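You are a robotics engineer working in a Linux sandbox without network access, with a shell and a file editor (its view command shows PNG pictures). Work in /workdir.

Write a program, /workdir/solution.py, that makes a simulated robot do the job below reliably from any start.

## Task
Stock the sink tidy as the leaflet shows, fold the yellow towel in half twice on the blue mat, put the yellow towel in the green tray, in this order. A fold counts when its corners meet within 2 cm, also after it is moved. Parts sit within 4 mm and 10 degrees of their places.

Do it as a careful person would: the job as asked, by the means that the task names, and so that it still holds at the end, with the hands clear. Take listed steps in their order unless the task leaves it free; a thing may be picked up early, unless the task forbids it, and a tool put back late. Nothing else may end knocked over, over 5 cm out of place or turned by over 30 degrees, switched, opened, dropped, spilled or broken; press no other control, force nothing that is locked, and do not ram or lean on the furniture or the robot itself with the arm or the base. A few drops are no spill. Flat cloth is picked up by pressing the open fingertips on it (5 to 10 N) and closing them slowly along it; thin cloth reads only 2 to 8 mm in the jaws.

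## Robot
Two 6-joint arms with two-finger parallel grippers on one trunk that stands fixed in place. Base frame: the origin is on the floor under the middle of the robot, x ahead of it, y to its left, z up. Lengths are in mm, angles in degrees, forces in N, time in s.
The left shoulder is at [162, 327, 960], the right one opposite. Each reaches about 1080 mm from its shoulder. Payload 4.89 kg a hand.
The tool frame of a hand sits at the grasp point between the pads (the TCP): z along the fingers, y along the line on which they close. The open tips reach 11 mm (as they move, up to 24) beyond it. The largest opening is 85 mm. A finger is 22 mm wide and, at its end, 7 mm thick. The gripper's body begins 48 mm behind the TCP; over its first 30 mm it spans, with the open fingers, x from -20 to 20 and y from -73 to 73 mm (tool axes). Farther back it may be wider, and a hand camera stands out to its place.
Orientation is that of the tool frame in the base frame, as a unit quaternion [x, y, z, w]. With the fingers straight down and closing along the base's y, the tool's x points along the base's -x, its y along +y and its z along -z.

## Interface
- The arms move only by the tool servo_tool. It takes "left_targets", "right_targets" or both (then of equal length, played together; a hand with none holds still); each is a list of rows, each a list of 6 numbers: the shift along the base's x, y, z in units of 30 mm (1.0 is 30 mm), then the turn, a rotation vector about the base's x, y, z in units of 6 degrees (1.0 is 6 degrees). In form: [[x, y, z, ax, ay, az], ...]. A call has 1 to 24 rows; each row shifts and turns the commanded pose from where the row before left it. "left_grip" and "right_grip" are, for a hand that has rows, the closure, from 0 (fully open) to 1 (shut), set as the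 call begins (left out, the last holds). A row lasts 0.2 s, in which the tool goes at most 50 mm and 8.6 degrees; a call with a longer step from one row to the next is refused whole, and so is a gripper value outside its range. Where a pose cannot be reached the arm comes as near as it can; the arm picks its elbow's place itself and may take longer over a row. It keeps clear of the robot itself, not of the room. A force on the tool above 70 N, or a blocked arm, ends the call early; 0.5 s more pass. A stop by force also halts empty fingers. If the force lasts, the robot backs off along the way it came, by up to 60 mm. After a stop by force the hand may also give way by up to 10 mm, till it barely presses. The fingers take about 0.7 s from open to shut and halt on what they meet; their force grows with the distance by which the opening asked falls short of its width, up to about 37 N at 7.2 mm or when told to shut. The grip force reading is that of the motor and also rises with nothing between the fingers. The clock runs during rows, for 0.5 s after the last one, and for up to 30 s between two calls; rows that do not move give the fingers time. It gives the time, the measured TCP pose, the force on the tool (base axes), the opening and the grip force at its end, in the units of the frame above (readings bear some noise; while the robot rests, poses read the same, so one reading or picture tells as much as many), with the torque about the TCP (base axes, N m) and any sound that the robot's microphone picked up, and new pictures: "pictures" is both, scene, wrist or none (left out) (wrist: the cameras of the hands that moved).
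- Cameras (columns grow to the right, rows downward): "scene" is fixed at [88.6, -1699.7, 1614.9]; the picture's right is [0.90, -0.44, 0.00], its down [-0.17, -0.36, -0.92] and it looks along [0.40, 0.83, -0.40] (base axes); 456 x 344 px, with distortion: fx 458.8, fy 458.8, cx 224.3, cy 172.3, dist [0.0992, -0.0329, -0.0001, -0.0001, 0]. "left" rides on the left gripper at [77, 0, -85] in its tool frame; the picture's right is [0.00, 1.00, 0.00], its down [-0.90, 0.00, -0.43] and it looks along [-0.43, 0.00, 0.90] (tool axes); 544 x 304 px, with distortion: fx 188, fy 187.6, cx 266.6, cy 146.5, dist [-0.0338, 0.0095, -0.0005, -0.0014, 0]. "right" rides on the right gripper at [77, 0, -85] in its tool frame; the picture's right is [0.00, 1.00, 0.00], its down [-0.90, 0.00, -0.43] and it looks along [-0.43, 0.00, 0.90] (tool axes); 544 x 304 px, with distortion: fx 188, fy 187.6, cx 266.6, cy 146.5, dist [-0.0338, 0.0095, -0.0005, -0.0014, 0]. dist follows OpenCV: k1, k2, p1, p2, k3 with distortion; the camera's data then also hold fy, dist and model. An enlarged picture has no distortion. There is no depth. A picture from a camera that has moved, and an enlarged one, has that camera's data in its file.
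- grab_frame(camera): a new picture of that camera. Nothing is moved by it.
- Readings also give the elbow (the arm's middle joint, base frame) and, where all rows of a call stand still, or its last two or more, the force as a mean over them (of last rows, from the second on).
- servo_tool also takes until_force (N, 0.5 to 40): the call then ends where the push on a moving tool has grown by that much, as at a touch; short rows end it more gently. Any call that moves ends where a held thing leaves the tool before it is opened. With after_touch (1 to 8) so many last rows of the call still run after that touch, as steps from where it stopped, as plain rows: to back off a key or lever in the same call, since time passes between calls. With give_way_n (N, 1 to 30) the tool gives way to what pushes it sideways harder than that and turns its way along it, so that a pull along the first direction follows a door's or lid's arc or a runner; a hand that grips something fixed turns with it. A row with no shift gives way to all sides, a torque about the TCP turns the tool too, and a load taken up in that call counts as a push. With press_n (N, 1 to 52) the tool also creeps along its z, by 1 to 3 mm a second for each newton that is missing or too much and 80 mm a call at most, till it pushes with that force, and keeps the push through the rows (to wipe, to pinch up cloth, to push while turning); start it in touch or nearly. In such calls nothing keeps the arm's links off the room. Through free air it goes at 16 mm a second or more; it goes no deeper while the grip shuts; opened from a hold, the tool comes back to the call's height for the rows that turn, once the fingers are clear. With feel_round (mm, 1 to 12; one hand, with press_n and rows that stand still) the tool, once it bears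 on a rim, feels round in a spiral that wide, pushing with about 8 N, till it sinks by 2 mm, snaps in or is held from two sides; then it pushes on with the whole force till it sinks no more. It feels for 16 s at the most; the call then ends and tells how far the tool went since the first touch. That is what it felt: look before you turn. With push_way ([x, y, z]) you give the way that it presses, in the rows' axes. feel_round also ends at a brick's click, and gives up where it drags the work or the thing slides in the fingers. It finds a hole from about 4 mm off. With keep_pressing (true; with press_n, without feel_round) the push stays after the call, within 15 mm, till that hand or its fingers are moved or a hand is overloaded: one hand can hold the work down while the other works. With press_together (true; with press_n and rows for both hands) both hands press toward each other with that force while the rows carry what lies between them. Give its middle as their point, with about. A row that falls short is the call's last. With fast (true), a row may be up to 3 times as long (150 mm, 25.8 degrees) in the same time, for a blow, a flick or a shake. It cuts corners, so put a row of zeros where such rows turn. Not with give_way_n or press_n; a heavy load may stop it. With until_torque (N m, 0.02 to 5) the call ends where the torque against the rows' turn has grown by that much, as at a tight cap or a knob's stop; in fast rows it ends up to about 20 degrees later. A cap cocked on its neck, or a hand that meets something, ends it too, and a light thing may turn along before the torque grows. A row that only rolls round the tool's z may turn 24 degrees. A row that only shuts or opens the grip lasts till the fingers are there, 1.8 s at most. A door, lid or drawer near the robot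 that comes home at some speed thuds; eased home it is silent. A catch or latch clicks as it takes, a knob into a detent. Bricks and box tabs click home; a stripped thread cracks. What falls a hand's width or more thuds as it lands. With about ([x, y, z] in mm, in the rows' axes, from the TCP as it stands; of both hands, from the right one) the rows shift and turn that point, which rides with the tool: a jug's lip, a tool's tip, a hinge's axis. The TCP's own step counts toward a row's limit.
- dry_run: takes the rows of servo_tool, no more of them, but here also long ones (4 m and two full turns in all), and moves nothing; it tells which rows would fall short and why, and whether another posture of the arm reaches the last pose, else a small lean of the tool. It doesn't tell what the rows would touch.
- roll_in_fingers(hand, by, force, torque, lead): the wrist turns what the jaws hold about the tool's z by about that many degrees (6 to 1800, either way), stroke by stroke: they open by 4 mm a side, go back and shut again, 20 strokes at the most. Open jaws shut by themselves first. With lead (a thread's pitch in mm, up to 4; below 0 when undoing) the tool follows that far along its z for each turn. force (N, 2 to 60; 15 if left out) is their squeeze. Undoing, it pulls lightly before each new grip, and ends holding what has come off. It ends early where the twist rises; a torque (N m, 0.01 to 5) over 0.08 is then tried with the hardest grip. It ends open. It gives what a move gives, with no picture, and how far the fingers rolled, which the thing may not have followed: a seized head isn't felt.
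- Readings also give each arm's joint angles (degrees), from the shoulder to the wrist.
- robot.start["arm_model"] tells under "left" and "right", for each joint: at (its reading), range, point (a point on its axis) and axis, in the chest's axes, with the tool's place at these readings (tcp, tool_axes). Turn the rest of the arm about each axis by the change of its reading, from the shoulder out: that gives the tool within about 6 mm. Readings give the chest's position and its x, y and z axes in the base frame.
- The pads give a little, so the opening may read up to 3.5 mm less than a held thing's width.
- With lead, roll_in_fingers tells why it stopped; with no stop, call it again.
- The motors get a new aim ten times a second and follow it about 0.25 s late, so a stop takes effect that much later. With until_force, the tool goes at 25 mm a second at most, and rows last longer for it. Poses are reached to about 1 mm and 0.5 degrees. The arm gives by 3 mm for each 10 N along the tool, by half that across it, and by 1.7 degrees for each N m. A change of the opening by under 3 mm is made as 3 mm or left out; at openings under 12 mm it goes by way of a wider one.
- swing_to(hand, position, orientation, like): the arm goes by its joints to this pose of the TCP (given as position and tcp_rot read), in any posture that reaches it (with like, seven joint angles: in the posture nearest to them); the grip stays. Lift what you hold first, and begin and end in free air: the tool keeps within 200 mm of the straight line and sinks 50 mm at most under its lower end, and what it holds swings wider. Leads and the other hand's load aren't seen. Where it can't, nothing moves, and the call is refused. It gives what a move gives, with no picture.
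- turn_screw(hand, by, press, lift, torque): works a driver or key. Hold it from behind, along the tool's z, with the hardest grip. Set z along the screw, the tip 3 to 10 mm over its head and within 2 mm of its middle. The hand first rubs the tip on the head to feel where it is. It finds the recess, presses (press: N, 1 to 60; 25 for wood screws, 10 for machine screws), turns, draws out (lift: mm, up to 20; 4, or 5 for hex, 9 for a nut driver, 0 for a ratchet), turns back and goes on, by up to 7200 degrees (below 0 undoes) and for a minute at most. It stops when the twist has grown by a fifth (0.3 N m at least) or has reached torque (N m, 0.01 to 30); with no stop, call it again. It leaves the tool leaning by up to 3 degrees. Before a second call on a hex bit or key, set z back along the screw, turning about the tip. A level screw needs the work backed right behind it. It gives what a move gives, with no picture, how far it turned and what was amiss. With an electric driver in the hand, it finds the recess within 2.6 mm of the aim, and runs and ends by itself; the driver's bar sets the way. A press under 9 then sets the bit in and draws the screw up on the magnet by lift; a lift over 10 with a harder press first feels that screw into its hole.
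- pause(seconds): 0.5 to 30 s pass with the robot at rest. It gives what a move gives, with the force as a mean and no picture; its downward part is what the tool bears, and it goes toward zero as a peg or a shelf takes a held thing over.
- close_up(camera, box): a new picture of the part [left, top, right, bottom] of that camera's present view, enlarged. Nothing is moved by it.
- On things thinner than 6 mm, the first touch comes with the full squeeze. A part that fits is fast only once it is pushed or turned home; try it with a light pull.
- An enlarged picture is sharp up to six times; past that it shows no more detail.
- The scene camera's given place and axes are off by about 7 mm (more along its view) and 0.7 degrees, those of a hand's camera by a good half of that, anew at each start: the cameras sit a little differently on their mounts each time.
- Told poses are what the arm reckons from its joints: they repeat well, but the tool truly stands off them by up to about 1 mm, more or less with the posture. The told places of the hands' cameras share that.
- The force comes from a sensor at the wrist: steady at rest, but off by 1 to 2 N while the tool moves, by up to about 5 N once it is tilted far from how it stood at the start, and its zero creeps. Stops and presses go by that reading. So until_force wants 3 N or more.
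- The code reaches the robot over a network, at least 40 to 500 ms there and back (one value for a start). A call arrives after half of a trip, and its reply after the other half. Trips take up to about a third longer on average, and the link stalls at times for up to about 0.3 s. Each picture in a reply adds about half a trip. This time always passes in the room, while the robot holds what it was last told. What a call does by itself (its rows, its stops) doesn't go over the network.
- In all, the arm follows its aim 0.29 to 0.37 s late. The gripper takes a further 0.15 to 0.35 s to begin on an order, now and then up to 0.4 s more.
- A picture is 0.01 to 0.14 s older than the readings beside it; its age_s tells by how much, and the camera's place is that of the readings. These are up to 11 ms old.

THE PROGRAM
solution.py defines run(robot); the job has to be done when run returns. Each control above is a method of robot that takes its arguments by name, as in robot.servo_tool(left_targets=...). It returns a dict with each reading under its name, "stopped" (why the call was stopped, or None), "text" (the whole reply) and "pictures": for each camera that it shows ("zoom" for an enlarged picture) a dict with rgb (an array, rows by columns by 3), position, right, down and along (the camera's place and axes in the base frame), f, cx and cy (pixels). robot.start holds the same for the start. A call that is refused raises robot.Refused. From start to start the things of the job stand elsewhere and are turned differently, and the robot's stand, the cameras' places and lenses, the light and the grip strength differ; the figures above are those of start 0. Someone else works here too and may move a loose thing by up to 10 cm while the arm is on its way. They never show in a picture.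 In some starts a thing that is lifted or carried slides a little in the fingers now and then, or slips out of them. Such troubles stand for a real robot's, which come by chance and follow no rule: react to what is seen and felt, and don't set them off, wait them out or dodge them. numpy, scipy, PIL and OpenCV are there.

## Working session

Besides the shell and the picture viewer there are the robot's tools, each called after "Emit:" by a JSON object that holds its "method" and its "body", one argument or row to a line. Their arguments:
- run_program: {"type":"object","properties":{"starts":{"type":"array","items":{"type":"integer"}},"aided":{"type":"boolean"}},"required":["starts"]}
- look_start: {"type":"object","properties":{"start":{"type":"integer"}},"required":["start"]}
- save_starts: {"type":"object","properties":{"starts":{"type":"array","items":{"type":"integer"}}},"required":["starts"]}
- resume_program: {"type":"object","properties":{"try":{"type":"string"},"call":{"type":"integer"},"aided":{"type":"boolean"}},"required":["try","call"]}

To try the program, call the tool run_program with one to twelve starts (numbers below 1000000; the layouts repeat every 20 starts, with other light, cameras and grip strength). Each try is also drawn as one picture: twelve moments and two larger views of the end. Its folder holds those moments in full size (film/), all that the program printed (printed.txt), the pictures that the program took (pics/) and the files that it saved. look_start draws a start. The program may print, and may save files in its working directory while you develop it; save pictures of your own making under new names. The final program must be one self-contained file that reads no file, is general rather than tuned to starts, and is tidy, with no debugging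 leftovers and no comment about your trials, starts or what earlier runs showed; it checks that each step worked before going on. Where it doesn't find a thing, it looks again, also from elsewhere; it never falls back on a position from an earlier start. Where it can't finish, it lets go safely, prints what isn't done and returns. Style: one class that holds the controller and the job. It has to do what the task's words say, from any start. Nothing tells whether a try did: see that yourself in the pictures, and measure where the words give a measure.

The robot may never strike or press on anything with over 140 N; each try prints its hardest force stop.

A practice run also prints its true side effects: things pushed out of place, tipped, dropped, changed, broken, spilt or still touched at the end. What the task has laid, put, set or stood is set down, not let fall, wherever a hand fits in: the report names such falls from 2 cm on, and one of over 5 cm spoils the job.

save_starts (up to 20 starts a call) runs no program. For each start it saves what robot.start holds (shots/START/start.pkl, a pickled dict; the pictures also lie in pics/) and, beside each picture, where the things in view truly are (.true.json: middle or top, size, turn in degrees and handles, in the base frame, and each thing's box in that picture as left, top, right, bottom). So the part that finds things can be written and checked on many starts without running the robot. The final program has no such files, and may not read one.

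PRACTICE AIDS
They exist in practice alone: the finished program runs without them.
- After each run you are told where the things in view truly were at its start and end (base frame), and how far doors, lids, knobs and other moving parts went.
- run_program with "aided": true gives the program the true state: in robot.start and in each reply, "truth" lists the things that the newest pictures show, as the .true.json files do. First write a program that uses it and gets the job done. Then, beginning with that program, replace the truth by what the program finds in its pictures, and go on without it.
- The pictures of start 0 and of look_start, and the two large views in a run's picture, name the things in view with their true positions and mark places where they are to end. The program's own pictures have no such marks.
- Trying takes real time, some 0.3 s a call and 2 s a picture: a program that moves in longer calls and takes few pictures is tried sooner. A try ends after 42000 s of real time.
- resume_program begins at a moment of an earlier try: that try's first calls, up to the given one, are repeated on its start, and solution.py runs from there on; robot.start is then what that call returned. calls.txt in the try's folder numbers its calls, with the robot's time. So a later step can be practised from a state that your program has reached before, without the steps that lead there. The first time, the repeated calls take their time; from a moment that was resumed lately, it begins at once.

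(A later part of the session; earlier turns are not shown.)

```bash
cd /workdir && cat src/sight.py
```

```text
import cv2
from motion import *

# Colours as the hand cameras show them; several for one name cover shade and glare.
COLOURS = {
    "mat": [(105, 122, 130), (110, 140, 165), (62, 72, 72), (200, 220, 232)],
    "brown": [(108, 63, 43), (48, 27, 19), (165, 100, 72), (130, 92, 80)],
    "white": [(165, 146, 122), (95, 85, 72), (235, 228, 212), (190, 184, 175)],
    "wood": [(180, 128, 74), (120, 82, 46), (240, 190, 125)],
    "yellow": [(185, 145, 28), (110, 82, 10), (250, 222, 75)],
    "green": [(58, 115, 52), (28, 52, 18), (100, 150, 95)],
    "moss": [(56, 79, 59), (32, 46, 35), (100, 125, 100)],
    "blue": [(50, 75, 115), (28, 36, 55)],
    "pink": [(240, 150, 128), (165, 92, 78), (254, 195, 172), (225, 180, 168)],
    "black": [(34, 30, 28), (58, 56, 56)],
}
# The parts in the leaflet's order: colours, the ratio of width to length if it is a block, the profile
# (height, radius or half length), the height of the fingertips and the width in the grip, and its socket's
# place along the tidy and rim height.
PARTS = {
    "bottle": (("green", "white"), None, [(2, 22), (38, 22), (68, 22), (86, 22), (104, 11), (120, 11), (120, 3), (128, 3)], 62, 44, 109.6, 37),
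    "brush": (("wood",), None, [(0, 24.5), (22, 24.5), (23.5, 26), (30, 25), (33, 11), (43, 13), (49, 16.5), (61, 16)], 19, 49, 46.3, 21),
    "stopper": (("black",), None, [(1, 15.5), (10, 18), (10, 7), (32, 7)], 18, 14, -12.1, 21),
    "block": (("moss", "blue"), 2 / 3, [(0, 24), (41, 24)], 14.5, 48, -64.0, 22),
    "soap": (("pink",), 1 / 2, [(2, 23.5), (38, 23.5)], 19, 48, -115.0, 22),
}
FOOT = TABLE + 4
SEAT = FOOT + 7


class Sight:
    @staticmethod
    def project(picture, points):
        """The pixels at which a picture shows points."""
        seen = (np.asarray(points, float) - picture["position"]) @ np.c_[picture["right"], picture["down"], picture["along"]]
        depth = np.maximum(seen[..., 2], 1.0)
        x, y = seen[..., 0] / depth, seen[..., 1] / depth
        if picture.get("dist") is not None:
            k1, k2, p1, p2, k3 = picture["dist"]
            r2 = np.minimum(x * x + y * y, 4.0)
            gain = 1 + r2 * (k1 + r2 * (k2 + r2 * k3))
            x, y = x * gain + 2 * p1 * x * y + p2 * (r2 + 2 * x * x), y * gain + p1 * (r2 + 2 * y * y) + 2 * p2 * x * y
        return np.stack([picture["f"] * x + picture["cx"], picture.get("fy", picture["f"]) * y + picture["cy"]], -1)

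    @staticmethod
    def sample(image, pixels, border=cv2.BORDER_CONSTANT):
        """An image's values at an array (rows, columns, 2) of pixels."""
        return cv2.remap(image, np.clip(pixels, -9999, 9999).astype(np.float32), None, cv2.INTER_LINEAR, borderMode=border)

    @staticmethod
    def lines(*strokes, pitch=2.0):
        """Points along strokes (lists of corners), and the stroke's direction at each."""
        points, ways = [], []
        for stroke in strokes:
            stroke = np.asarray(stroke, float)
            for a, b in zip(stroke, stroke[1:]):
                length = max(np.linalg.norm(b - a), 1e-6)
                count = max(1, round(length / pitch))
                points += list(a + np.outer((np.arange(count) + 0.5) / count, b - a))
                ways += [(b - a) / length] * count
        return np.array(points), np.array(ways)

    @staticmethod
    def placed(points, places):
        """A thing's own points in the base frame, for each of its places [x, y, yaw]."""
        places = np.atleast_2d(places)
        c, s = np.cos(np.radians(places[:, 2:3])), np.sin(np.radians(places[:, 2:3]))
        x, y, z = np.asarray(points, float).T
        return np.stack([places[:, :1] + c * x - s * y, places[:, 1:2] + s * x + c * y, 0 * c + z], -1)

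    def contrast(self, picture, outline, put, tries, blur):
        """How well an outline (points, directions) lies on a picture's edges, seen with a blur of so many mm.
        put(points, tries) places the points for each row of parameters."""
        points, ways = outline
        pixels = self.project(picture, put(points, tries))
        middle = tries[[len(tries) // 2]]
        along = self.project(picture, put(points + ways, middle))[0] - self.project(picture, put(points, middle))[0]
        lengths = np.maximum(np.linalg.norm(along, axis=1), 1e-6)
        reach = max(1.0, blur * np.median(lengths))
        normals = reach * along[:, ::-1] * [1, -1] / lengths[:, None]
        soft = cv2.GaussianBlur(np.log(picture["rgb"].astype(np.float32) + 12), (0, 0), max(0.8, reach / 2))
        a, b = (self.sample(soft, pixels + side * normals, cv2.BORDER_REPLICATE) for side in (1, -1))
        return ((np.sqrt(np.linalg.norm(a - b, axis=-1) + 0.03) - 0.33) * self.sample(picture["clear"], pixels)).mean(1)

    def snap(self, picture, outline, put, start, spans):
        """The parameters within about `spans` of `start` that lay an outline best on the edges, and its contrast."""
        steps = [np.linspace(-span, span, 7) if span else [0.0] for span in spans]
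        grid = np.stack(np.meshgrid(*steps), -1).reshape(-1, len(spans))
        best = np.array(start, float)
        for shrink in 0.5 ** np.arange(int(np.log2(spans[0] / 0.2)) + 1):
            tries = best + grid * shrink
            scores = self.contrast(picture, outline, put, tries, spans[0] * shrink / 4)
            best = tries[np.argmax(scores)]
        return best, scores.max()

    def calibrate(self, hand):
        """Finds how the camera sits off its given place by where it shows the pads of the open fingers."""
        rot, tcp = self.tool(hand)
        inner = self.state[hand + "_finger_gap"] / 2 + 0.2
        strokes = []
        for y, thick in ((inner, 6.15), (-inner, -6.15)):
            strokes += [[(-11.35, y, -22), (-11.35, y, 4)], [(-5, y, 10.8), (5, y, 10.8)],
                        [(11.35, y + thick, -22), (11.35, y + thick, 4)]]
            strokes += [[(10, y + 0.25 * thick, 8.15), (10, y + 0.85 * thick, 8.15)]] * 5
        outline = self.lines(*strokes, pitch=1.0)
        picture = self.look(hand, rot.apply([(15, 58, 20), (15, -58, 20), (0, 0, -45)]) + tcp, raw=True)

        def put(points, tries):
            seen = rot.apply(points) + tcp - picture["position"] - rot.apply(tries[:, :3])[:, None]
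            return picture["position"] + seen - np.radians(tries[:, 3, None, None]) * np.cross(picture["along"], seen)

        rough, _ = self.snap(picture, outline, put, np.zeros(4), (11, 11, 11, 0))
        fit = self.snap(picture, outline, put, rough, (2, 2, 2, 1))
        self.mounts[hand] = max(self.mounts[hand], fit, key=lambda mount: mount[1])

    def tool(self, hand):
        return Rot.from_quat(self.state[hand + "_tcp_rot"]), np.array(self.state[hand + "_position"])

    def look(self, hand, points=None, raw=False):
        """A picture of that hand's camera, enlarged to show the points, with the camera's true place."""
        rot, tcp = self.tool(hand)
        if points is None:
            picture = self.robot.grab_frame(camera=hand)["pictures"][hand]
        else:
            lens = self.robot.start["pictures"][hand]
            then = Rot.from_quat(self.robot.start[hand + "_tcp_rot"]) * rot.inv()
            pixels = self.project(lens, then.apply(np.asarray(points) - tcp) + self.robot.start[hand + "_position"])
            limit = lens["rgb"].shape[1::-1]
            low = np.clip(pixels.min(0) - 4, 0, np.subtract(limit, 30))
            high = np.clip(pixels.max(0) + 4, low + 30, limit)
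            picture = self.robot.close_up(camera=hand, box=[int(v) for v in (*low, *high)])["pictures"]["zoom"]
        mount = np.zeros(4) if raw else self.mounts[hand][0]
        roll = Rot.from_rotvec(np.multiply(picture["along"], mount[3]), degrees=True)
        picture = dict(picture, position=picture["position"] + rot.apply(mount[:3]), hand=hand,
                       right=roll.apply(picture["right"]), down=roll.apply(picture["down"]),
                       clear=np.ones(picture["rgb"].shape[:2], np.float32))
        half = self.state[hand + "_finger_gap"] / 2
        tip = TIP + 1 - 13 * (half / 42.5) ** 2
        finger = [(12, half - 1, half + 8, tip), (14, half - 1, half + 19, tip - 12), (22, half - 1, half + 45, -45)]
        for side, levels in () if raw else ((1, finger), (-1, finger), (1, [(25, -85, 85, -38), (25, -85, 85, -65)])):
            corners = [(i * x, side * y, z) for x, *ys, z in levels for y in ys for i in (1, -1)]
            self.hide(picture, rot.apply(corners) + tcp)
        return picture

    def hide(self, picture, corners):
        """Marks the part of a picture that a body with these corners covers."""
        cv2.fillConvexPoly(picture["clear"], cv2.convexHull(self.project(picture, corners).astype(np.int32)), 0.0)

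    @staticmethod
    def shares(rgb):
        """For each colour's name, how surely each pixel has it."""
        def features(colour):
            level = np.log(np.asarray(colour, np.float32) + 10)
            return np.stack([1.5 * (level[..., 0] - level[..., 1]), level[..., 2] - level[..., 1], 0.25 * level.mean(-1)], -1)

        seen = features(cv2.GaussianBlur(rgb, (0, 0), 0.8))
        off = np.array([np.min([((seen - features(c)) ** 2).sum(-1) for c in shades], 0) for shades in COLOURS.values()])
        weights = np.exp(-(off - off.min(0)) / 0.008)
        return dict(zip(COLOURS, (weights / weights.sum(0)).astype(np.float32)))

    def tint(self, picture, names):
        if "shares" not in picture:
            picture["shares"] = self.shares(picture["rgb"] * self.gains[picture["hand"]])
        return picture["clear"] * sum(picture["shares"][name] for name in names)

    def balance(self, picture):
        """Takes a camera's colour cast from how it shows the mat."""
        mat = picture["rgb"][self.tint(picture, ["mat"]) > 0.8]
        if len(mat) > 5000:
            gains = COLOURS["mat"][0] / np.median(mat, 0)
            self.gains[picture["hand"]] = (gains / gains.mean()).astype(np.float32)
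            del picture["shares"]

    @staticmethod
    def ring(z, radius, ratio=None, middle=0.0):
        """The corners of a level circle, or of a rectangle that lies across the x axis."""
        if ratio:
            return np.array([(middle + i * ratio * radius, j * radius, z) for i, j in ((1, 1), (1, -1), (-1, -1), (-1, 1), (1, 1))])
        angles = np.linspace(0, 2 * np.pi, 25)
        return np.c_[middle + radius * np.cos(angles), radius * np.sin(angles), z + 0 * angles]

    def search(self, picture, colours, inside, outside, near, reach, turns, least=1.0):
        """The place [x, y, yaw] on the mat about `near` where points `inside` show the colours and those `outside`
        don't. The share `least` of them should be in view."""
        layers = np.dstack([cv2.GaussianBlur(self.tint(picture, colours), (0, 0), 1.5), picture["clear"]])
        steps = np.arange(-reach, reach + 1, 4.0)
        best, score = None, -np.inf
        for turn in turns:
            tries = near + np.stack(np.meshgrid(steps, steps, [turn]), -1).reshape(-1, 3)
            a, b = (self.sample(layers, self.project(picture, self.placed(points, tries))).mean(1) for points in (inside, outside))
            scores = a[:, 0] / np.maximum(a[:, 1], least) - b[:, 0] / np.maximum(b[:, 1], 0.2)
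            scores[np.abs((tries[:, :2] - self.origin) @ self.back - 205) > 215] = -1
            if scores.max() > score:
                best, score = tries[np.argmax(scores)], scores.max()
        return best, score

    def part_outline(self, name, place, eye, foot):
        """Those edges of a part that are seen from `eye`, in the part's own frame."""
        ratio, profile = PARTS[name][1:3]
        eye = Rot.from_euler("z", -place[2], degrees=True).apply(eye - [*place[:2], 0])
        strokes = [self.ring(foot + z, r, ratio) for z, r in profile]
        if ratio:
            strokes += list(np.stack(strokes, 1)[:4])
        else:
            across = self.unit([eye[1], -eye[0], 0])
            strokes += [[side * r * across + [0, 0, foot + z] for z, r in profile] for side in (1, -1)]
        points, ways = self.lines(*strokes, pitch=2.5)
        rays = points + np.linspace(0.004, 0.6, 120)[:, None, None] * (eye - points)
        x, y, z = np.abs(rays).transpose(2, 0, 1)
        out = np.maximum(x / ratio, y) if ratio else np.hypot(x, y)
        seen = (out > np.interp(z - foot, *np.transpose(profile), right=-1) - 0.3).all(0)
        return points[seen], ways[seen]

    def find_part(self, picture, name, near, reach, foot=FOOT):
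        """The place [x, y, yaw] of an upright part, or None."""
        colours, ratio, profile = PARTS[name][:3]
        wide = max(r for _, r in profile)
        top = max(z for z, r in profile if r == wide)
        levels = (12, 78) if name == "bottle" else (top,)
        inside = np.vstack([self.ring(foot + z, wide * k, ratio)[:-1:1 if ratio else 3] for z in levels for k in (0.5, 0.85)])
        outside = self.lines(*[self.ring(foot + z, wide + 9, ratio) for z in levels], pitch=9)[0][::1 if ratio else 2]
        turns = np.arange(-80, 91, 10) if ratio and reach > 20 else [0]
        place, score = self.search(picture, colours[:1], inside, outside, near, reach, turns)
        for span in (8, 2):
            outline = self.part_outline(name, place, picture["position"], foot)
            place, contrast = self.snap(picture, outline, self.placed, place, (span, span, 1.5 * span if ratio else 0))
        return place if score + contrast > (0.5 if name == "bottle" else 0.7) else None

    def tidy_outline(self):
        strokes = [self.ring(FOOT + 5, 34, 141 / 34)]
        for _, ratio, profile, _, _, middle, rim in PARTS.values():
            wide = max(r for _, r in profile)
            for extra in (1.4, 4.7):
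                strokes.append(self.ring(FOOT + rim, wide + extra, ratio and (wide * ratio + extra) / (wide + extra), middle))
        return self.lines(*strokes, pitch=3)

    def find_tidy(self, picture, near):
        """The place [x, y, yaw] of the tidy, with its x towards the bottle's socket, or None."""
        inside = np.array([(x, y, FOOT + 5) for x in np.linspace(-132, 132, 12) for y in (-28, 28)])
        outside = self.lines(self.ring(FOOT + 5, 42, 3.55), pitch=24)[0]
        place, score = self.search(picture, ("white",), inside, outside, near, 150, np.arange(-88, 90, 4), 0.8)
        outline = self.tidy_outline()
        along, across, turn = (a.reshape(-1, 1) for a in np.meshgrid(np.arange(-110, 111, 2), np.arange(-6, 7, 2), [-1.5, 0, 1.5]))
        shifts = np.c_[along * self.heading(place[2]) + across * self.heading(place[2] + 90), turn]
        fits = []
        for flip in (0, 180):
            tries = place + shifts + [0, 0, flip]
            rough = tries[np.argmax(self.contrast(picture, outline, self.placed, tries, 1.2))]
            fits.append(self.snap(picture, outline, self.placed, rough, (3, 3, 1.5)))
        place, contrast = max(fits, key=lambda fit: fit[1])
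        return place if score > 0.3 and contrast > 0.15 else None

    def view(self, hand, spot, height, yaw, gap=85.0):
        """Points a hand's camera at a spot on the table, with the fingertips about so high above it."""
        leans = np.arange(-24.0, 60, 4)[:, None] * self.unit(np.subtract(spot[:2], [60, 420 * SIDE[hand]]))
        poses = np.c_[np.tile([*spot[:2], TABLE + height, yaw], (len(leans), 1)), leans]
        rots = self.rotation(poses)
        eye, ray = rots.apply([77, 0, -109]), rots.apply([-0.258, 0, 0.966])
        poses[:, :2] -= eye[:, :2] + ray[:, :2] * ((height + eye[:, 2]) / np.maximum(-ray[:, 2], 0.3))[:, None]
        free, slack = self.room(hand, poses, gap)
        other = np.tile(self.where(OTHER[hand]), (len(poses), 1))
        apart = self.apart(*((poses, other) if hand == "left" else (other, poses)), gap)
        cost = np.degrees(np.arccos(-ray[:, 2])) + np.linalg.norm(leans, axis=1)
        cost += 4 * np.maximum(0, 20 - np.min([free, slack, apart], 0))
        self.travel(hand, poses[np.argmin(cost)], gap)

    def survey(self):
        """Looks over the table from high up and maps its colours. Finds the mat and the two trays on it."""
        cell, corner = 4.0, np.array([100.0, -1100.0])
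        grid = np.dstack([*np.meshgrid(np.arange(330) * cell + corner[0], np.arange(520) * cell + corner[1]),
                          np.full((520, 330), TABLE)])
        names = (["mat"], ["green", "moss"], ["brown", "pink"])
        total, weight = np.zeros((*grid.shape[:2], len(names) + 1)), np.zeros((*grid.shape[:2], 1))
        self.move({hand: [np.r_[self.where(hand)[:2], 1120, self.where(hand)[3:]]] for hand in HANDS}, gap=85)
        for count, (x, y, lean) in enumerate(((530, -50, -10), (660, -50, 18), (640, 200, 10), (640, -300, 10))):
            self.move({hand: [self.pose((x, y + 250 * SIDE[hand]), 1130, 0, (lean, 0))] for hand in HANDS}, rest=1)
            for hand in HANDS:
                if count == 0:
                    self.calibrate(hand)
                picture = self.look(hand)
                self.balance(picture)
                layers = np.dstack([self.tint(picture, colours) for colours in names] + [picture["rgb"].mean(-1, np.float32)])
                pixels = self.project(picture, grid)
                share = (self.sample(picture["clear"], pixels) / np.linalg.norm((grid - picture["position"]) / 500, axis=-1) ** 4)[..., None]
                seen = self.sample(layers, pixels)
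                seen[..., 1] = np.minimum(seen[..., 1], self.sample(layers, self.project(picture, grid + 26 * UP))[..., 1])
                total += share * seen
                weight += share
            mat, green, brown, light = np.moveaxis(total / np.maximum(weight, 1e-9), -1, 0)
            box = self.patch(mat > 0.5, grid, 1500, join=True)
            if count == 0 or box is None:
                continue
            middle, angle, (long, wide) = box
            along, across = self.heading(angle), self.heading(angle + 90)
            u, v = (grid[..., :2] - middle) @ along, (grid[..., :2] - middle) @ across
            on_mat = (np.abs(u) < long / 2 + 10) & (np.abs(v) < wide / 2 + 10)
            trays = [self.patch(cv2.dilate(colour * on_mat, np.ones((2, 2))) > 0.5, grid, 500) for colour in (green, brown)]
            if all(trays):
                break
        else:
            raise Trouble("the mat with its two trays was not found")
        beyond = [light[(np.abs(u) < long / 2) & (np.abs(side * v - wide / 2 - 130) < 80) & (weight[..., 0] > 0)] for side in (1, -1)]
        side = middle @ across if abs(middle @ across) > 400 else np.median(beyond[0]) - np.median(beyond[1])
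        self.back = across * np.sign(side)
        self.aside = np.array([-self.back[1], self.back[0]])
        self.origin = middle - self.back * wide / 2
        for k, (depth, height) in enumerate(((425, 60), (450, 120), (480, 190), (510, 270))):
            self.blocks[k] = (self.origin + self.back * (depth + 150), self.bearing(self.back), (300, 1200), TABLE + height)
        self.blocks["green tray"] = (*trays[0], TABLE + 28)
        self.blocks["brown tray"] = (*trays[1], TABLE + 12)

    @staticmethod
    def patch(mask, grid, least, join=False):
        """The rectangle (middle, direction, size) round a map's largest patch, or round all that are large."""
        mask = cv2.morphologyEx(mask.astype(np.uint8), cv2.MORPH_OPEN, np.ones((3, 3)))
        _, labels, stats, _ = cv2.connectedComponentsWithStats(mask)
        areas = np.r_[0, stats[1:, cv2.CC_STAT_AREA]]
        if areas.max() < least:
            return None
        chosen = areas >= (areas.max() / 20 if join else areas.max())
        middle, size, angle = cv2.minAreaRect(grid[chosen[labels]][:, :2].astype(np.float32))
        return np.array(middle), angle + 90 * (size[1] > size[0]), (max(size), min(size))
```

```bash
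cd /workdir && sed -n 1,420p src/cloth.py
```

```text
import itertools
from sight import *

WIDTH, LENGTH = 290.0, 392.0
DEPTH = 232.0
LAYER = 1.06
BRINK = -18.5


class Cloth:
    @staticmethod
    def grid(middle, half, z):
        x, y = np.meshgrid(*(np.arange(-half, half + 1.0) + value for value in middle))
        return np.dstack([x, y, 0 * x + z])

    def top_view(self, picture, middle, half, z=TABLE + 2):
        """The mat about a spot as seen from above, a pixel a millimetre: how surely each point shows the towel,
        shows the bare table, and shows one of the towel's white lines."""
        grid = self.grid(middle, half, z)
        pixels = self.project(picture, grid)
        rgb = self.sample(picture["rgb"].astype(np.float32), pixels)
        red, green, blue = cv2.split(rgb * self.gains[picture["hand"]] + 6)
        clear = self.sample(picture["clear"], pixels) > 0.99
        warmth = (red - blue) / (red + blue)
        yellow = (green > 1.42 * blue) & (red - green < 0.72 * (green - blue)) & (red > 0.9 * green)
        yellow &= ((grid[..., :2] - self.origin) @ self.back > 2) | (green > 1.8 * blue)
        yellow = cv2.morphologyEx(yellow.astype(np.uint8), cv2.MORPH_OPEN, np.ones((3, 3)))
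        near = cv2.morphologyEx(yellow, cv2.MORPH_CLOSE, cv2.getStructuringElement(cv2.MORPH_ELLIPSE, (21, 21))) > 0
        towel = clear & ((yellow > 0) | near & ((warmth > 0.02) | (rgb.min(-1) > 235)))
        full = cv2.dilate(warmth * yellow, np.ones((13, 13)))
        stripe = np.clip(2.5 * (1 - warmth / np.maximum(full, 0.1)) - 0.5, 0, 1) * towel
        return np.dstack([towel, clear & ~towel, stripe]).astype(np.float32)

    def find_corners(self, picture, middle, half):
        """The towel's corners that lie flat and free on the table, best first, as (score, [x, y, first, second]):
        the towel lies anticlockwise from the first edge's bearing to the second's. A true corner is sharp and
        shows a plain square within two white lines."""
        layers = self.top_view(picture, middle, half)
        towel, bare, stripe = cv2.split(cv2.GaussianBlur(layers, (0, 0), 1.0))
        share = cv2.filter2D(layers[..., 0], -1, cv2.getStructuringElement(cv2.MORPH_ELLIPSE, (37, 37)) / 1030)
        run = np.arange(3.0, 32, 2)
        square = np.stack(np.meshgrid(run[1:9], run[1:9]), -1).reshape(-1, 2)

        def mean(layer, points, places):
            places = np.atleast_2d(places)
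            edges = self.heading(places[:, 2:]).transpose(1, 2, 0)
            return self.sample(layer, places[:, None, :2] + np.asarray(points) @ edges).mean(1)

        def beside(off):
            return np.c_[run, off + 0 * run], np.c_[off + 0 * run, run]

        found = []
        grid = np.stack(np.meshgrid(*[np.linspace(-1, 1, 5)] * 4), -1).reshape(-1, 4) * [1, 1, 2.5, 2.5]
        for contour in cv2.findContours(layers[..., 0].astype(np.uint8), cv2.RETR_EXTERNAL, cv2.CHAIN_APPROX_NONE)[0]:
            rim = contour[:, 0]
            shares = share[rim[:, 1], rim[:, 0]]
            lowest = np.min([np.roll(shares, k) for k in range(-8, 9)], 0)
            for k in np.flatnonzero((shares == lowest) & (shares < 0.4) & (len(rim) > 150)):
                inward = self.bearing(rim[(k + 20) % len(rim)] + rim[k - 20] - 2.0 * rim[k])
                place = np.r_[rim[k], inward - 43, inward + 43]
                for span in (5, 2.5, 1.2, 0.6):
                    tries = place + span * grid
                    fits = mean(towel, np.vstack(beside(1.5)), tries) + mean(bare, np.vstack(beside(-1.5)), tries) - 1
                    fits -= np.maximum(np.abs(tries[:, 3] - tries[:, 2] - 86) - 6, 0) / 80
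                    place = tries[np.argmax(fits)]
                lines = np.max([[mean(stripe, line, place)[0] for line in beside(off)] for off in range(24, 37)], 0)
                faults = 3 * mean(stripe, square, place) + 1.5 - mean(bare, np.vstack(beside(-8)), place)
                faults -= mean(towel, [(2, 2), (1.5, 4), (4, 1.5)], place) / 2
                found.append((fits.max() + lines.mean() / 2 + lines.min() / 2 - faults[0], place + [*(middle - half), 0, 0]))
        found.sort(key=lambda corner: -corner[0])
        return [(score, place) for k, (score, place) in enumerate(found)
                if all(np.linalg.norm((place - better)[:2]) > 10 for _, better in found[:k])]

    def look_down(self, hand, middle, reach):
        return self.look(hand, self.ring(TABLE, reach) + [*middle, 0])

    def find_outline(self, hand, middle, reach, z=TABLE + 2):
        """The points of the towel's outline about a spot, as a hand's camera shows it."""
        towel = self.top_view(self.look_down(hand, middle, reach), middle, reach, z)[..., 0]
        contours = cv2.findContours(towel.astype(np.uint8), cv2.RETR_EXTERNAL, cv2.CHAIN_APPROX_NONE)[0]
        if not contours:
            raise Trouble("the towel is not where it was")
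        return max(contours, key=cv2.contourArea)[:, 0] + middle - reach

    def tips_of(self, rim, chord):
        """The tips of an outline, sharpest first, as (point, bearing into the cloth, angle)."""
        first, second = (np.degrees(np.arctan2(*(np.roll(rim, step, 0) - rim).T[::-1])) for step in (chord, -chord))
        angle = (second - first) % 360
        sharp = (angle > 24) & (angle < 122) & (angle == np.min([np.roll(angle, k) for k in range(-10, 11)], 0))
        tips = []
        for k in np.flatnonzero(sharp & (len(rim) > 4 * chord)):
            close, inward = np.roll(rim, 8 - k, 0)[:17], first[k] + angle[k] / 2
            tips.append((close[np.argmin(close @ self.heading(inward))], inward, angle[k]))
        return sorted(tips, key=lambda tip: tip[2])

    def find_tip(self, hand, near, way, reach=40, chord=22):
        """The tip of the towel, within reach of a spot, that points along `way` and sticks out farthest, or None."""
        tips = [tip for tip in self.tips_of(self.find_outline(hand, near, reach + 35), chord)
                if np.linalg.norm(tip[0] - near) < reach and self.unit(way) @ self.heading(tip[1]) < -0.5]
        return max(tips, key=lambda tip: tip[0] @ way, default=None)

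    def look_over(self, hand, middle, height):
        self.park(OTHER[hand])
        self.view(hand, middle, height, self.near_turn(self.bearing(self.aside), 0, 180))

    def find_brink(self, picture):
        """Sights the front edges of the mat and the table closely."""
        def put(points, tries):
            return self.placed(points, np.c_[self.spot(0) + tries[:, :1] * self.back, self.bearing(self.back) + tries[:, 1]])

        outline = self.lines(*[[(depth, -170, TABLE), (depth, 170, TABLE)] for depth in (0, BRINK)], pitch=4)
        (shift, turn), _ = self.snap(picture, outline, put, np.zeros(2), (18, 2))
        front, self.back = self.spot(shift), self.heading(self.bearing(self.back) + turn)
        self.aside = self.left_of(self.back)
        self.origin = front - self.lane * self.aside

    def depth(self, point):
        return (point[:2] - self.origin) @ self.back

    def find_tray(self, hand):
        """Sights the green tray from above."""
        middle = self.blocks["green tray"][0]
        self.look_over(hand, middle, 280)
        picture = self.look(hand)
        filled = self.tint(picture, ["green", "moss"])
        green = np.min([self.sample(filled, self.project(picture, self.grid(middle, 300, TABLE + z))) for z in (10, 28)], 0)
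        box = self.patch(green > 0.5, self.grid(middle, 300, 0), 20000)
        if box is None:
            raise Trouble("the green tray was not found")
        self.blocks["green tray"] = (*box, TABLE + 28)

    @staticmethod
    def near_turn(angle, near, period=360):
        return near + (angle - near + period / 2) % period - period / 2

    def spot(self, depth, across=0.0):
        """A point of the mat: so far behind its front edge, and so far to the left of the free lane's middle."""
        return self.origin + depth * self.back + (self.lane + across) * self.aside

    def find_lane(self):
        """Chooses the strip of the mat to work on: clear of the trays, and near both arms."""
        self.lane, lanes = 0.0, np.arange(-330, 331, 5.0)
        strip = np.array([[*self.spot(depth, across), 0] for depth in range(0, 301, 25) for across in np.linspace(-145, 145, 7)])
        strips = strip + lanes[:, None, None] * np.r_[self.aside, 0]
        away = np.linalg.norm(strips.mean(1)[:, :2] - (600, -80), axis=1)
        self.lane = lanes[np.argmin(away / 5 - np.minimum(self.distance(strips).min(1), 30))]

    def over(self, depth, across, height, yaw, lean=(0.0, 0.0)):
        return self.pose(self.spot(depth, across), TABLE + height, yaw, lean), None

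    @staticmethod
    def tilt(layers, gap):
        """The roll at which one finger stands on so many layers of cloth, and the other on the mat."""
        return np.degrees(np.arcsin(layers * LAYER / (gap + 7)))

    def pinch_poses(self, grips, kind, flip):
        """The poses at which pinches begin, pitched as far as it takes to keep all their stages in reach."""
        (layers, opening), wishes, rolls = kind, {}, {}
        first = self.tilt(layers, opening)
        for hand, (point, inward, yaw) in grips.items():
            rolls[hand] = first if inward @ (point - [60, 420 * SIDE[hand]]) > 0 else self.tilt(layers, 16) + 2
            wishes[hand] = self.pose(point + inward * opening / 2, TABLE + 1, yaw, inward * rolls[hand]), self.heading(yaw)
        poses = self.fit(wishes, opening, flip)
        for hand, q in poses.items():
            pitch = q[4:] @ wishes[hand][1]
            q += np.r_[wishes[hand][1] * np.clip(pitch / 1.5, -8, 8), 11 * abs(np.sin(np.radians(pitch))), 0, (first - rolls[hand]) * grips[hand][1]]
        return poses

    def load(self, hand):
        return np.r_[self.state[hand + "_ft_force"], self.state[hand + "_wrist_torque"]]

    def pinch(self, grips, kind):
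        """Pinches up cloth for {hand: (where the outer finger sets down, the way to the inner one, yaw)}. The inner
        finger pins the layers while the outer one slides on the mat and arches them; the torque tells whether
        both bear. Returns whether each hand holds cloth."""
        def imbalance(hand):
            (x, y), load = grips[hand][1], self.load(hand) - free[hand]
            lever = (1000 * load[3:5] @ [y, -x] - TIP * load[:2] @ [x, y]) / max(load[2], 3)
            return np.clip(lever / (self.state[hand + "_finger_gap"] / 2 + 3.5), -1, 1) - 0.2

        def stroke(gap, shift, rolls):
            count, order = max(1, int(shift / 2.5)), {}
            for hand, (_, (x, y), _) in grips.items():
                row = np.r_[np.array([x, y, 0]) * (shift - TIP * np.radians(rolls(hand))) / 30, np.array([y, -x, 0]) * rolls(hand) / 6]
                order.update({hand + "_targets": [(row / count).tolist()] * count + STILL * 2, hand + "_grip": 1 - gap / 85})
            self.must(self.servo(press_n=10, **order)["stopped"])

        (layers, opening), poses = kind, self.pinch_poses(grips, kind, False)
        gaps = np.linspace(opening, 16, round((opening - 4) / 12))
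        for hand in sorted(poses, key=lambda hand: np.linalg.norm((self.where(hand) - poses[hand])[:2])):
            self.travel(hand, poses[hand] + [0, 0, 50, 0, 0, 0], gaps[0], TABLE + 80)
        self.must(self.move({hand: [q + [0, 0, 18, 0, 0, 0]] for hand, q in poses.items()}, step=18, rest=2))
        free = {hand: self.load(hand) for hand in grips}
        self.must(self.move({hand: [q + [0, 0, 6, 0, 0, 0], q] for hand, q in poses.items()}, step=18))
        stroke(gaps[0], 0, lambda hand: self.tilt(layers, gaps[0]) - self.where(hand)[4:] @ grips[hand][1])
        for _ in range(5):
            if all(abs(imbalance(hand)) < 0.35 and self.load(hand)[2] - free[hand][2] > 6 for hand in grips):
                break
            stroke(gaps[0], 0, lambda hand: imbalance(hand) * (0.3 + abs(imbalance(hand)) / 2))
        for before, gap in zip(gaps, gaps[1:]):
            stroke(gap, (before - gap) / 2 + 5 * (gap == gaps[-1]),
                   lambda hand: self.tilt(layers, gap) - self.tilt(layers, before) + imbalance(hand) / 2)
        stroke(0, 0, lambda hand: 2)
        self.move({hand: [self.where(hand) + [0, 0, 4, 0, 0, 0]] for hand in grips}, gap=0, rest=2)
        return self.holds(grips, 1.0)

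    def holds(self, hands, least=0.5):
        return all(self.state[hand + "_finger_gap"] > least for hand in hands)

    def let_go(self, hands, opening=32, way=(0, 0)):
        self.jaws(hands, opening, rows=2)
        now = {hand: self.where(hand) for hand in hands}
        self.move({hand: [q + [*np.multiply(way, 5), 28, 0, 0, 0], self.options(hand, q + [*np.multiply(way, 15), 90, 0, 0, 0])[0][0]]
                   for hand, q in now.items()}, step=22)

    def hover(self, grips, kind, flip=False):
        """Brings the hands above their grips, to look from close by. Returns their yaws."""
        opening = kind[1]
        poses = self.fit({hand: (q + [0, 0, 80, 0, 0, 0], None) for hand, q in self.pinch_poses(grips, kind, flip).items()}, opening)
        for hand in sorted(poses, key=lambda hand: np.linalg.norm((self.where(hand) - poses[hand])[:2])):
            self.travel(hand, poses[hand], opening)
        return {hand: q[3] for hand, q in poses.items()}

    def glide(self, poses, way, path, **options):
        """Moves the hands together through places (ahead along `way`, up) counted from these poses."""
        self.must(self.follow([{hand: (q + [*way * ahead, up, 0, 0, 0], None) for hand, q in poses.items()} for ahead, up in path], **options))
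        if not self.holds(poses):
            raise Trouble("the towel slipped out of the fingers")

    def azimuth(self, hand, point):
        """The yaw at which the wrist is in the middle of its range."""
        return self.bearing(point[:2] - [60, 420 * SIDE[hand]]) + 8 * SIDE[hand]

    def corner_grip(self, hand, corner, final):
        """The grip on a flat corner after which the edge in the jaws' line points to the mat's front once the
        hand's yaw is `final`."""
        second, arm = (corner[2] + corner[3]) / 2 + 45, corner[:2] - [60, 420 * SIDE[hand]]
        skew = np.clip(self.near_turn(self.bearing(arm) + 90 - second, 0, 180), -15, 15) * np.clip(np.linalg.norm(arm) / 50 - 18, 0, 1)
        inward = self.heading(second + skew)
        yaw = self.near_turn(final + second + skew - self.bearing(-self.back), self.azimuth(hand, corner))
        return {hand: (corner[:2] + (12 + skew / 3) * self.heading(corner[2]) - (4 + abs(skew) / 5) * inward, inward, yaw)}

    def take_first(self, hand, corner, final, also={}):
        """Pinches a flat corner of the lying towel."""
        def grip(corner):
            return self.corner_grip(hand, corner, final)

        def best(middle, half, picture):
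            return next((place for score, place in self.find_corners(picture, middle, half)
                         if score > 0.7 and abs(grip(place)[hand][2] - self.azimuth(hand, place)) < 170), None)

        for _ in range(5):
            self.hover(grip(corner), (1, 38))
            seen = best(corner[:2], 70, self.look_down(hand, corner[:2], 75))
            if seen is None:
                self.follow([{hand: (self.where(hand) + [0, 0, 130, 0, 0, 0], None)}], rest=1)
                corner = best(corner[:2], 190, self.look_down(hand, corner[:2], 190))
                if corner is None:
                    break
            elif self.pinch(grip(seen), (1, 38)):
                return
            else:
                self.let_go([hand], 36)
        raise Trouble("no corner of the towel could be taken")

    def straddle(self, hand, tip, other):
        """Sets the open jaws round a narrow tip of the towel, leaning clear of the other hand's pose. Returns the
        yaw that turns the tip's root towards the other hand in the hang, or None."""
        yaw = self.near_turn(tip[1], self.azimuth(hand, tip[0]), 180)
        self.travel(hand, self.options(hand, self.pose(tip[0], TABLE + 80, yaw))[0][0], 38)
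        tip = self.find_tip(hand, tip[0], -self.heading(tip[1]), 30, 30)
        if tip is None:
            return None
        yaw, way = self.near_turn(tip[1], yaw, 180), self.heading(tip[1])
        pitches = np.arange(-40, 41, 4.0)
        point = tip[0] + 8 * way
        poses = np.array([self.pose(point, TABLE + 1.5 + 11 * abs(np.sin(np.radians(pitch))), yaw, pitch * way) for pitch in pitches])
        apart = self.apart(*((poses, other[None]) if hand == "left" else (other[None], poses)), 38)
        goal = poses[np.argmin(np.abs(pitches) + 4 * np.maximum(0, [[22], [10], [10]] - np.array([apart, *self.room(hand, poses, 38)])).sum(0))]
        self.must(self.move({hand: [goal + [0, 0, 60, 0, 0, 0]]}, gap=38))
        self.must(self.move({hand: [goal + [0, 0, 15, 0, 0, 0], goal]}, step=16))
        return yaw + self.near_turn(self.bearing(self.back) - tip[1], 0) + self.variant["turn"]

    def take_tip(self, hand):
        """Pinches the tip that sticks out to the right of the trailing towel. Returns the yaw that turns its long
        edge towards the back, or None."""
        def grip(point, inward, _):
            turn = self.near_turn(self.bearing(self.back) + 35 - inward, 0)
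            yaw = self.near_turn(inward + 90, self.azimuth(hand, point) - turn / 2, 180)
            return {hand: (point - 3 * self.heading(inward), self.heading(inward), yaw)}, yaw + turn

        tip = self.find_tip(hand, self.spot(112, -70), -self.aside - self.back / 5, 82)
        if tip is None:
            return None
        self.hover(grip(*tip)[0], (1, 38))
        tip = self.find_tip(hand, tip[0], -self.heading(tip[1]), 25)
        if tip is not None and self.pinch(grip(*tip)[0], (1, 38)):
            return grip(*tip)[1]
        self.let_go([hand], 36)

    def take_second(self, far, near, final):
        """Trails the towel from its held corner, turned differently each time, till the other corner of the long
        edge lies free. Takes that, and pulls the edge taut. Returns the span and the yaw of the second hand."""
        watch = self.near_turn(self.bearing(self.aside), 0, 180)
        aside = self.over(-90, 220, 260, watch)
        away = -20 * SIDE[far] * np.array([0.0, 1.0]) * abs(self.back[0])
        self.follow([{far: (self.where(far) + [0, 0, 80, 0, 0, 0], None)}])
        for turn in (130, 155, 105, 170, 130, 90):
            yaw = final - turn
            self.follow([{far: self.over(170, 0, 380, (yaw + self.where(far)[3]) / 2), near: aside},
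                         {far: self.over(55, 0, 495, yaw), near: aside}], rest=4)
            if not self.holds([far]):
                raise Trouble("the towel slipped out of the fingers")
            self.follow([{far: self.over(depth, 0, height, yaw), near: aside} for depth, height in ((55, 440), (90, 395), (165, 320))]
                        + [{far: self.over(275, 0, 230, yaw, away), near: self.over(60, -20, 200, watch)}], step=34, rest=1)
            second = self.take_tip(near)
            if second is not None:
                self.follow([{far: (self.where(far), None), near: (self.where(near) + [0, 0, 50, 0, 0, 0], None)},
                             {far: (self.where(far), None), near: self.over(DEPTH - 250, 0, 200, second)},
                             {far: self.over(DEPTH, 0, 330, final), near: self.over(DEPTH - 300, 0, 330, second)}], step=36, rest=2)
                span = self.stretch(near, -105 * self.back)
                if 315 < span < 398:
                    return span, second
                self.jaws([near], 36, rows=2)
        raise Trouble("the second corner of the towel was not found")

    def stretch(self, hand, shift):
        """Parts the hands till the edge between them is taut. Returns how far apart they are."""
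        self.move({hand: [self.where(hand) + [*shift, 0, 0, 0, 0]]}, step=4.4, until_force=3.5)
        return np.linalg.norm((self.where("left") - self.where("right"))[:2]) * self.holds(HANDS)

    def lay(self, ends, way, length):
        """Lays down cloth that hangs so far from the hands: they move along `way` to their poses `ends`, so that it
        trails flat behind them."""
        start = -length - 16
        self.glide(ends, way, [(start, length + 45)], step=30, rest=1)
        self.glide(ends, way, [(start, length + 25), (start + 3, length + 8), (start + 0.2 * length, 0.93 * length + 2),
                               (start + 0.62 * length, 0.58 * length + 3), (-11, 26), (0, 12)], step=12 + length / 14)

    def spread_out(self):
        """Hangs the towel from two corners and lays it down towards the robot, so that its other end lies flat."""
        far = "left" if self.back[1] > 0.5 else "right"
        near = OTHER[far]
        final = self.near_turn(self.bearing(self.aside), 85 - 20 * SIDE[far], 180)
        middle, depth = self.spot(200), 250 + 25 * abs(self.back[0])
        self.look_over(near, middle, 300)
        self.calibrate(near)
        picture = self.look_down(near, middle, 280)
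        self.find_brink(picture)
        corners = self.find_corners(picture, middle, 290)
        if not corners:
            raise Trouble("no corner of the towel was seen")
        best = corners[0][1]
        tips = [tip for tip in self.tips_of(self.find_outline(near, middle, 280), 30) if np.linalg.norm(tip[0] - best[:2]) > 100 and tip[2] > 40]
        other = self.options(far, self.pose(best, TABLE, self.corner_grip(far, best, final)[far][2]))[0][0]
        second = self.straddle(near, tips[0], other) if tips else None
        if second is None:
            raise Trouble("no second tip")
        self.take_first(far, best, final)
        self.jaws([near], 0)

        def abreast(depth, span, height):
            return {far: self.over(depth, -span / 2, height, final), near: self.over(depth, span / 2, height, second)}

        lifted = {hand: self.where(hand) + [0, 0, 70, 0, 0, 0] for hand in HANDS}
        turning = {hand: (q + abreast(220, 225, 270)[hand][0]) / 2 for hand, q in lifted.items()}
        apart = turning[far][:2] - turning[near][:2]
        for hand, sign in ((far, 1), (near, -1)):
            turning[hand][:2] += sign * (200 * self.unit(apart) - apart) / 2
        self.follow([*({hand: (q, None) for hand, q in poses.items()} for poses in (lifted, turning)), abreast(220, 225, 270),
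                     abreast(depth, 242, 420)], step=36, rest=1)
        span = self.stretch(near, 60 * self.aside)
        if not 246 < span < 300:
            raise Trouble("not the short edge")
        poses = {hand: q for hand, (q, _) in abreast(depth, span - 8, 0).items()}
        self.glide(poses, -self.back, [(0, 417)], step=30, rest=1)
        self.glide(poses, -self.back, [(0, 397), (3, 380), (74, 348), (depth - 45, 240), (depth - 45, 150), (depth - 65, 24)], step=36)
        self.let_go(HANDS, way=-self.back)

    @staticmethod
    def left_of(way):
        return np.array([-way[1], way[0]])

    @staticmethod
    def square_corner(rim, way, side):
        """Where those edges of an outline meet that face `way` and `side`, and how far it strays from a square
        corner there."""
        axes = np.array([way, side])
        rim = rim @ axes.T
        tip = rim[np.argmax(rim.sum(1))]
        runs = [rim[(np.abs(tip[1 - k] - rim[:, 1 - k] - 33) < 19) & (rim[:, k] > tip[k] - 28), k] for k in (0, 1)]
        if min(map(len, runs)) < 12:
            return np.linalg.solve(axes, tip), np.inf
        corner = np.array([np.median(run) for run in runs])
        return np.linalg.solve(axes, corner), max(np.linalg.norm(corner - tip), *(np.ptp(np.percentile(run, [10, 90])) for run in runs))

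    def find_end(self, hand, near, way, side, reach):
        """The towel's corner within reach of a spot, as square_corner gives it, or None."""
        rim = self.find_outline(hand, near, reach + 60)
        rim = rim[np.abs((rim - near) @ np.c_[way, side]).max(1) < reach + 55]
        corner, flaw = self.square_corner(rim, way, side) if len(rim) else (near, np.inf)
        return (corner, flaw) if flaw < np.inf and np.linalg.norm(corner - near) < reach + 5 else None

    def sight_ends(self, ends, way, reach=40, flaw=np.inf):
        """Has each hand's camera find its end {hand: point} of an edge that faces `way`. None if one is amiss."""
        middle, _, out = self.facing(ends, way)
        seen = {hand: self.find_end(hand, point, out, self.unit(point - middle), reach) for hand, point in ends.items()}
        return {hand: end[0] for hand, end in seen.items()} if all(end and end[1] < flaw for end in seen.values()) else None

    def facing(self, ends, way):
        """The middle of an edge, its length, and the way that it faces."""
        across = self.left_of(self.unit(ends["left"] - ends["right"]))
        return sum(ends.values()) / 2, np.linalg.norm(ends["left"] - ends["right"]), across * np.sign(across @ way)

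    def find_quad(self, hand, middle):
        """Sights the lying towel from above. Returns its outline and its corners, keyed by (1 for the back or -1,
        1 for the left or -1)."""
        self.look_over(hand, middle, 260)
        rim = self.find_outline(hand, middle, 240)
        back = self.heading(self.near_turn(cv2.minAreaRect(rim.astype(np.float32))[2], self.bearing(self.back), 90))
```

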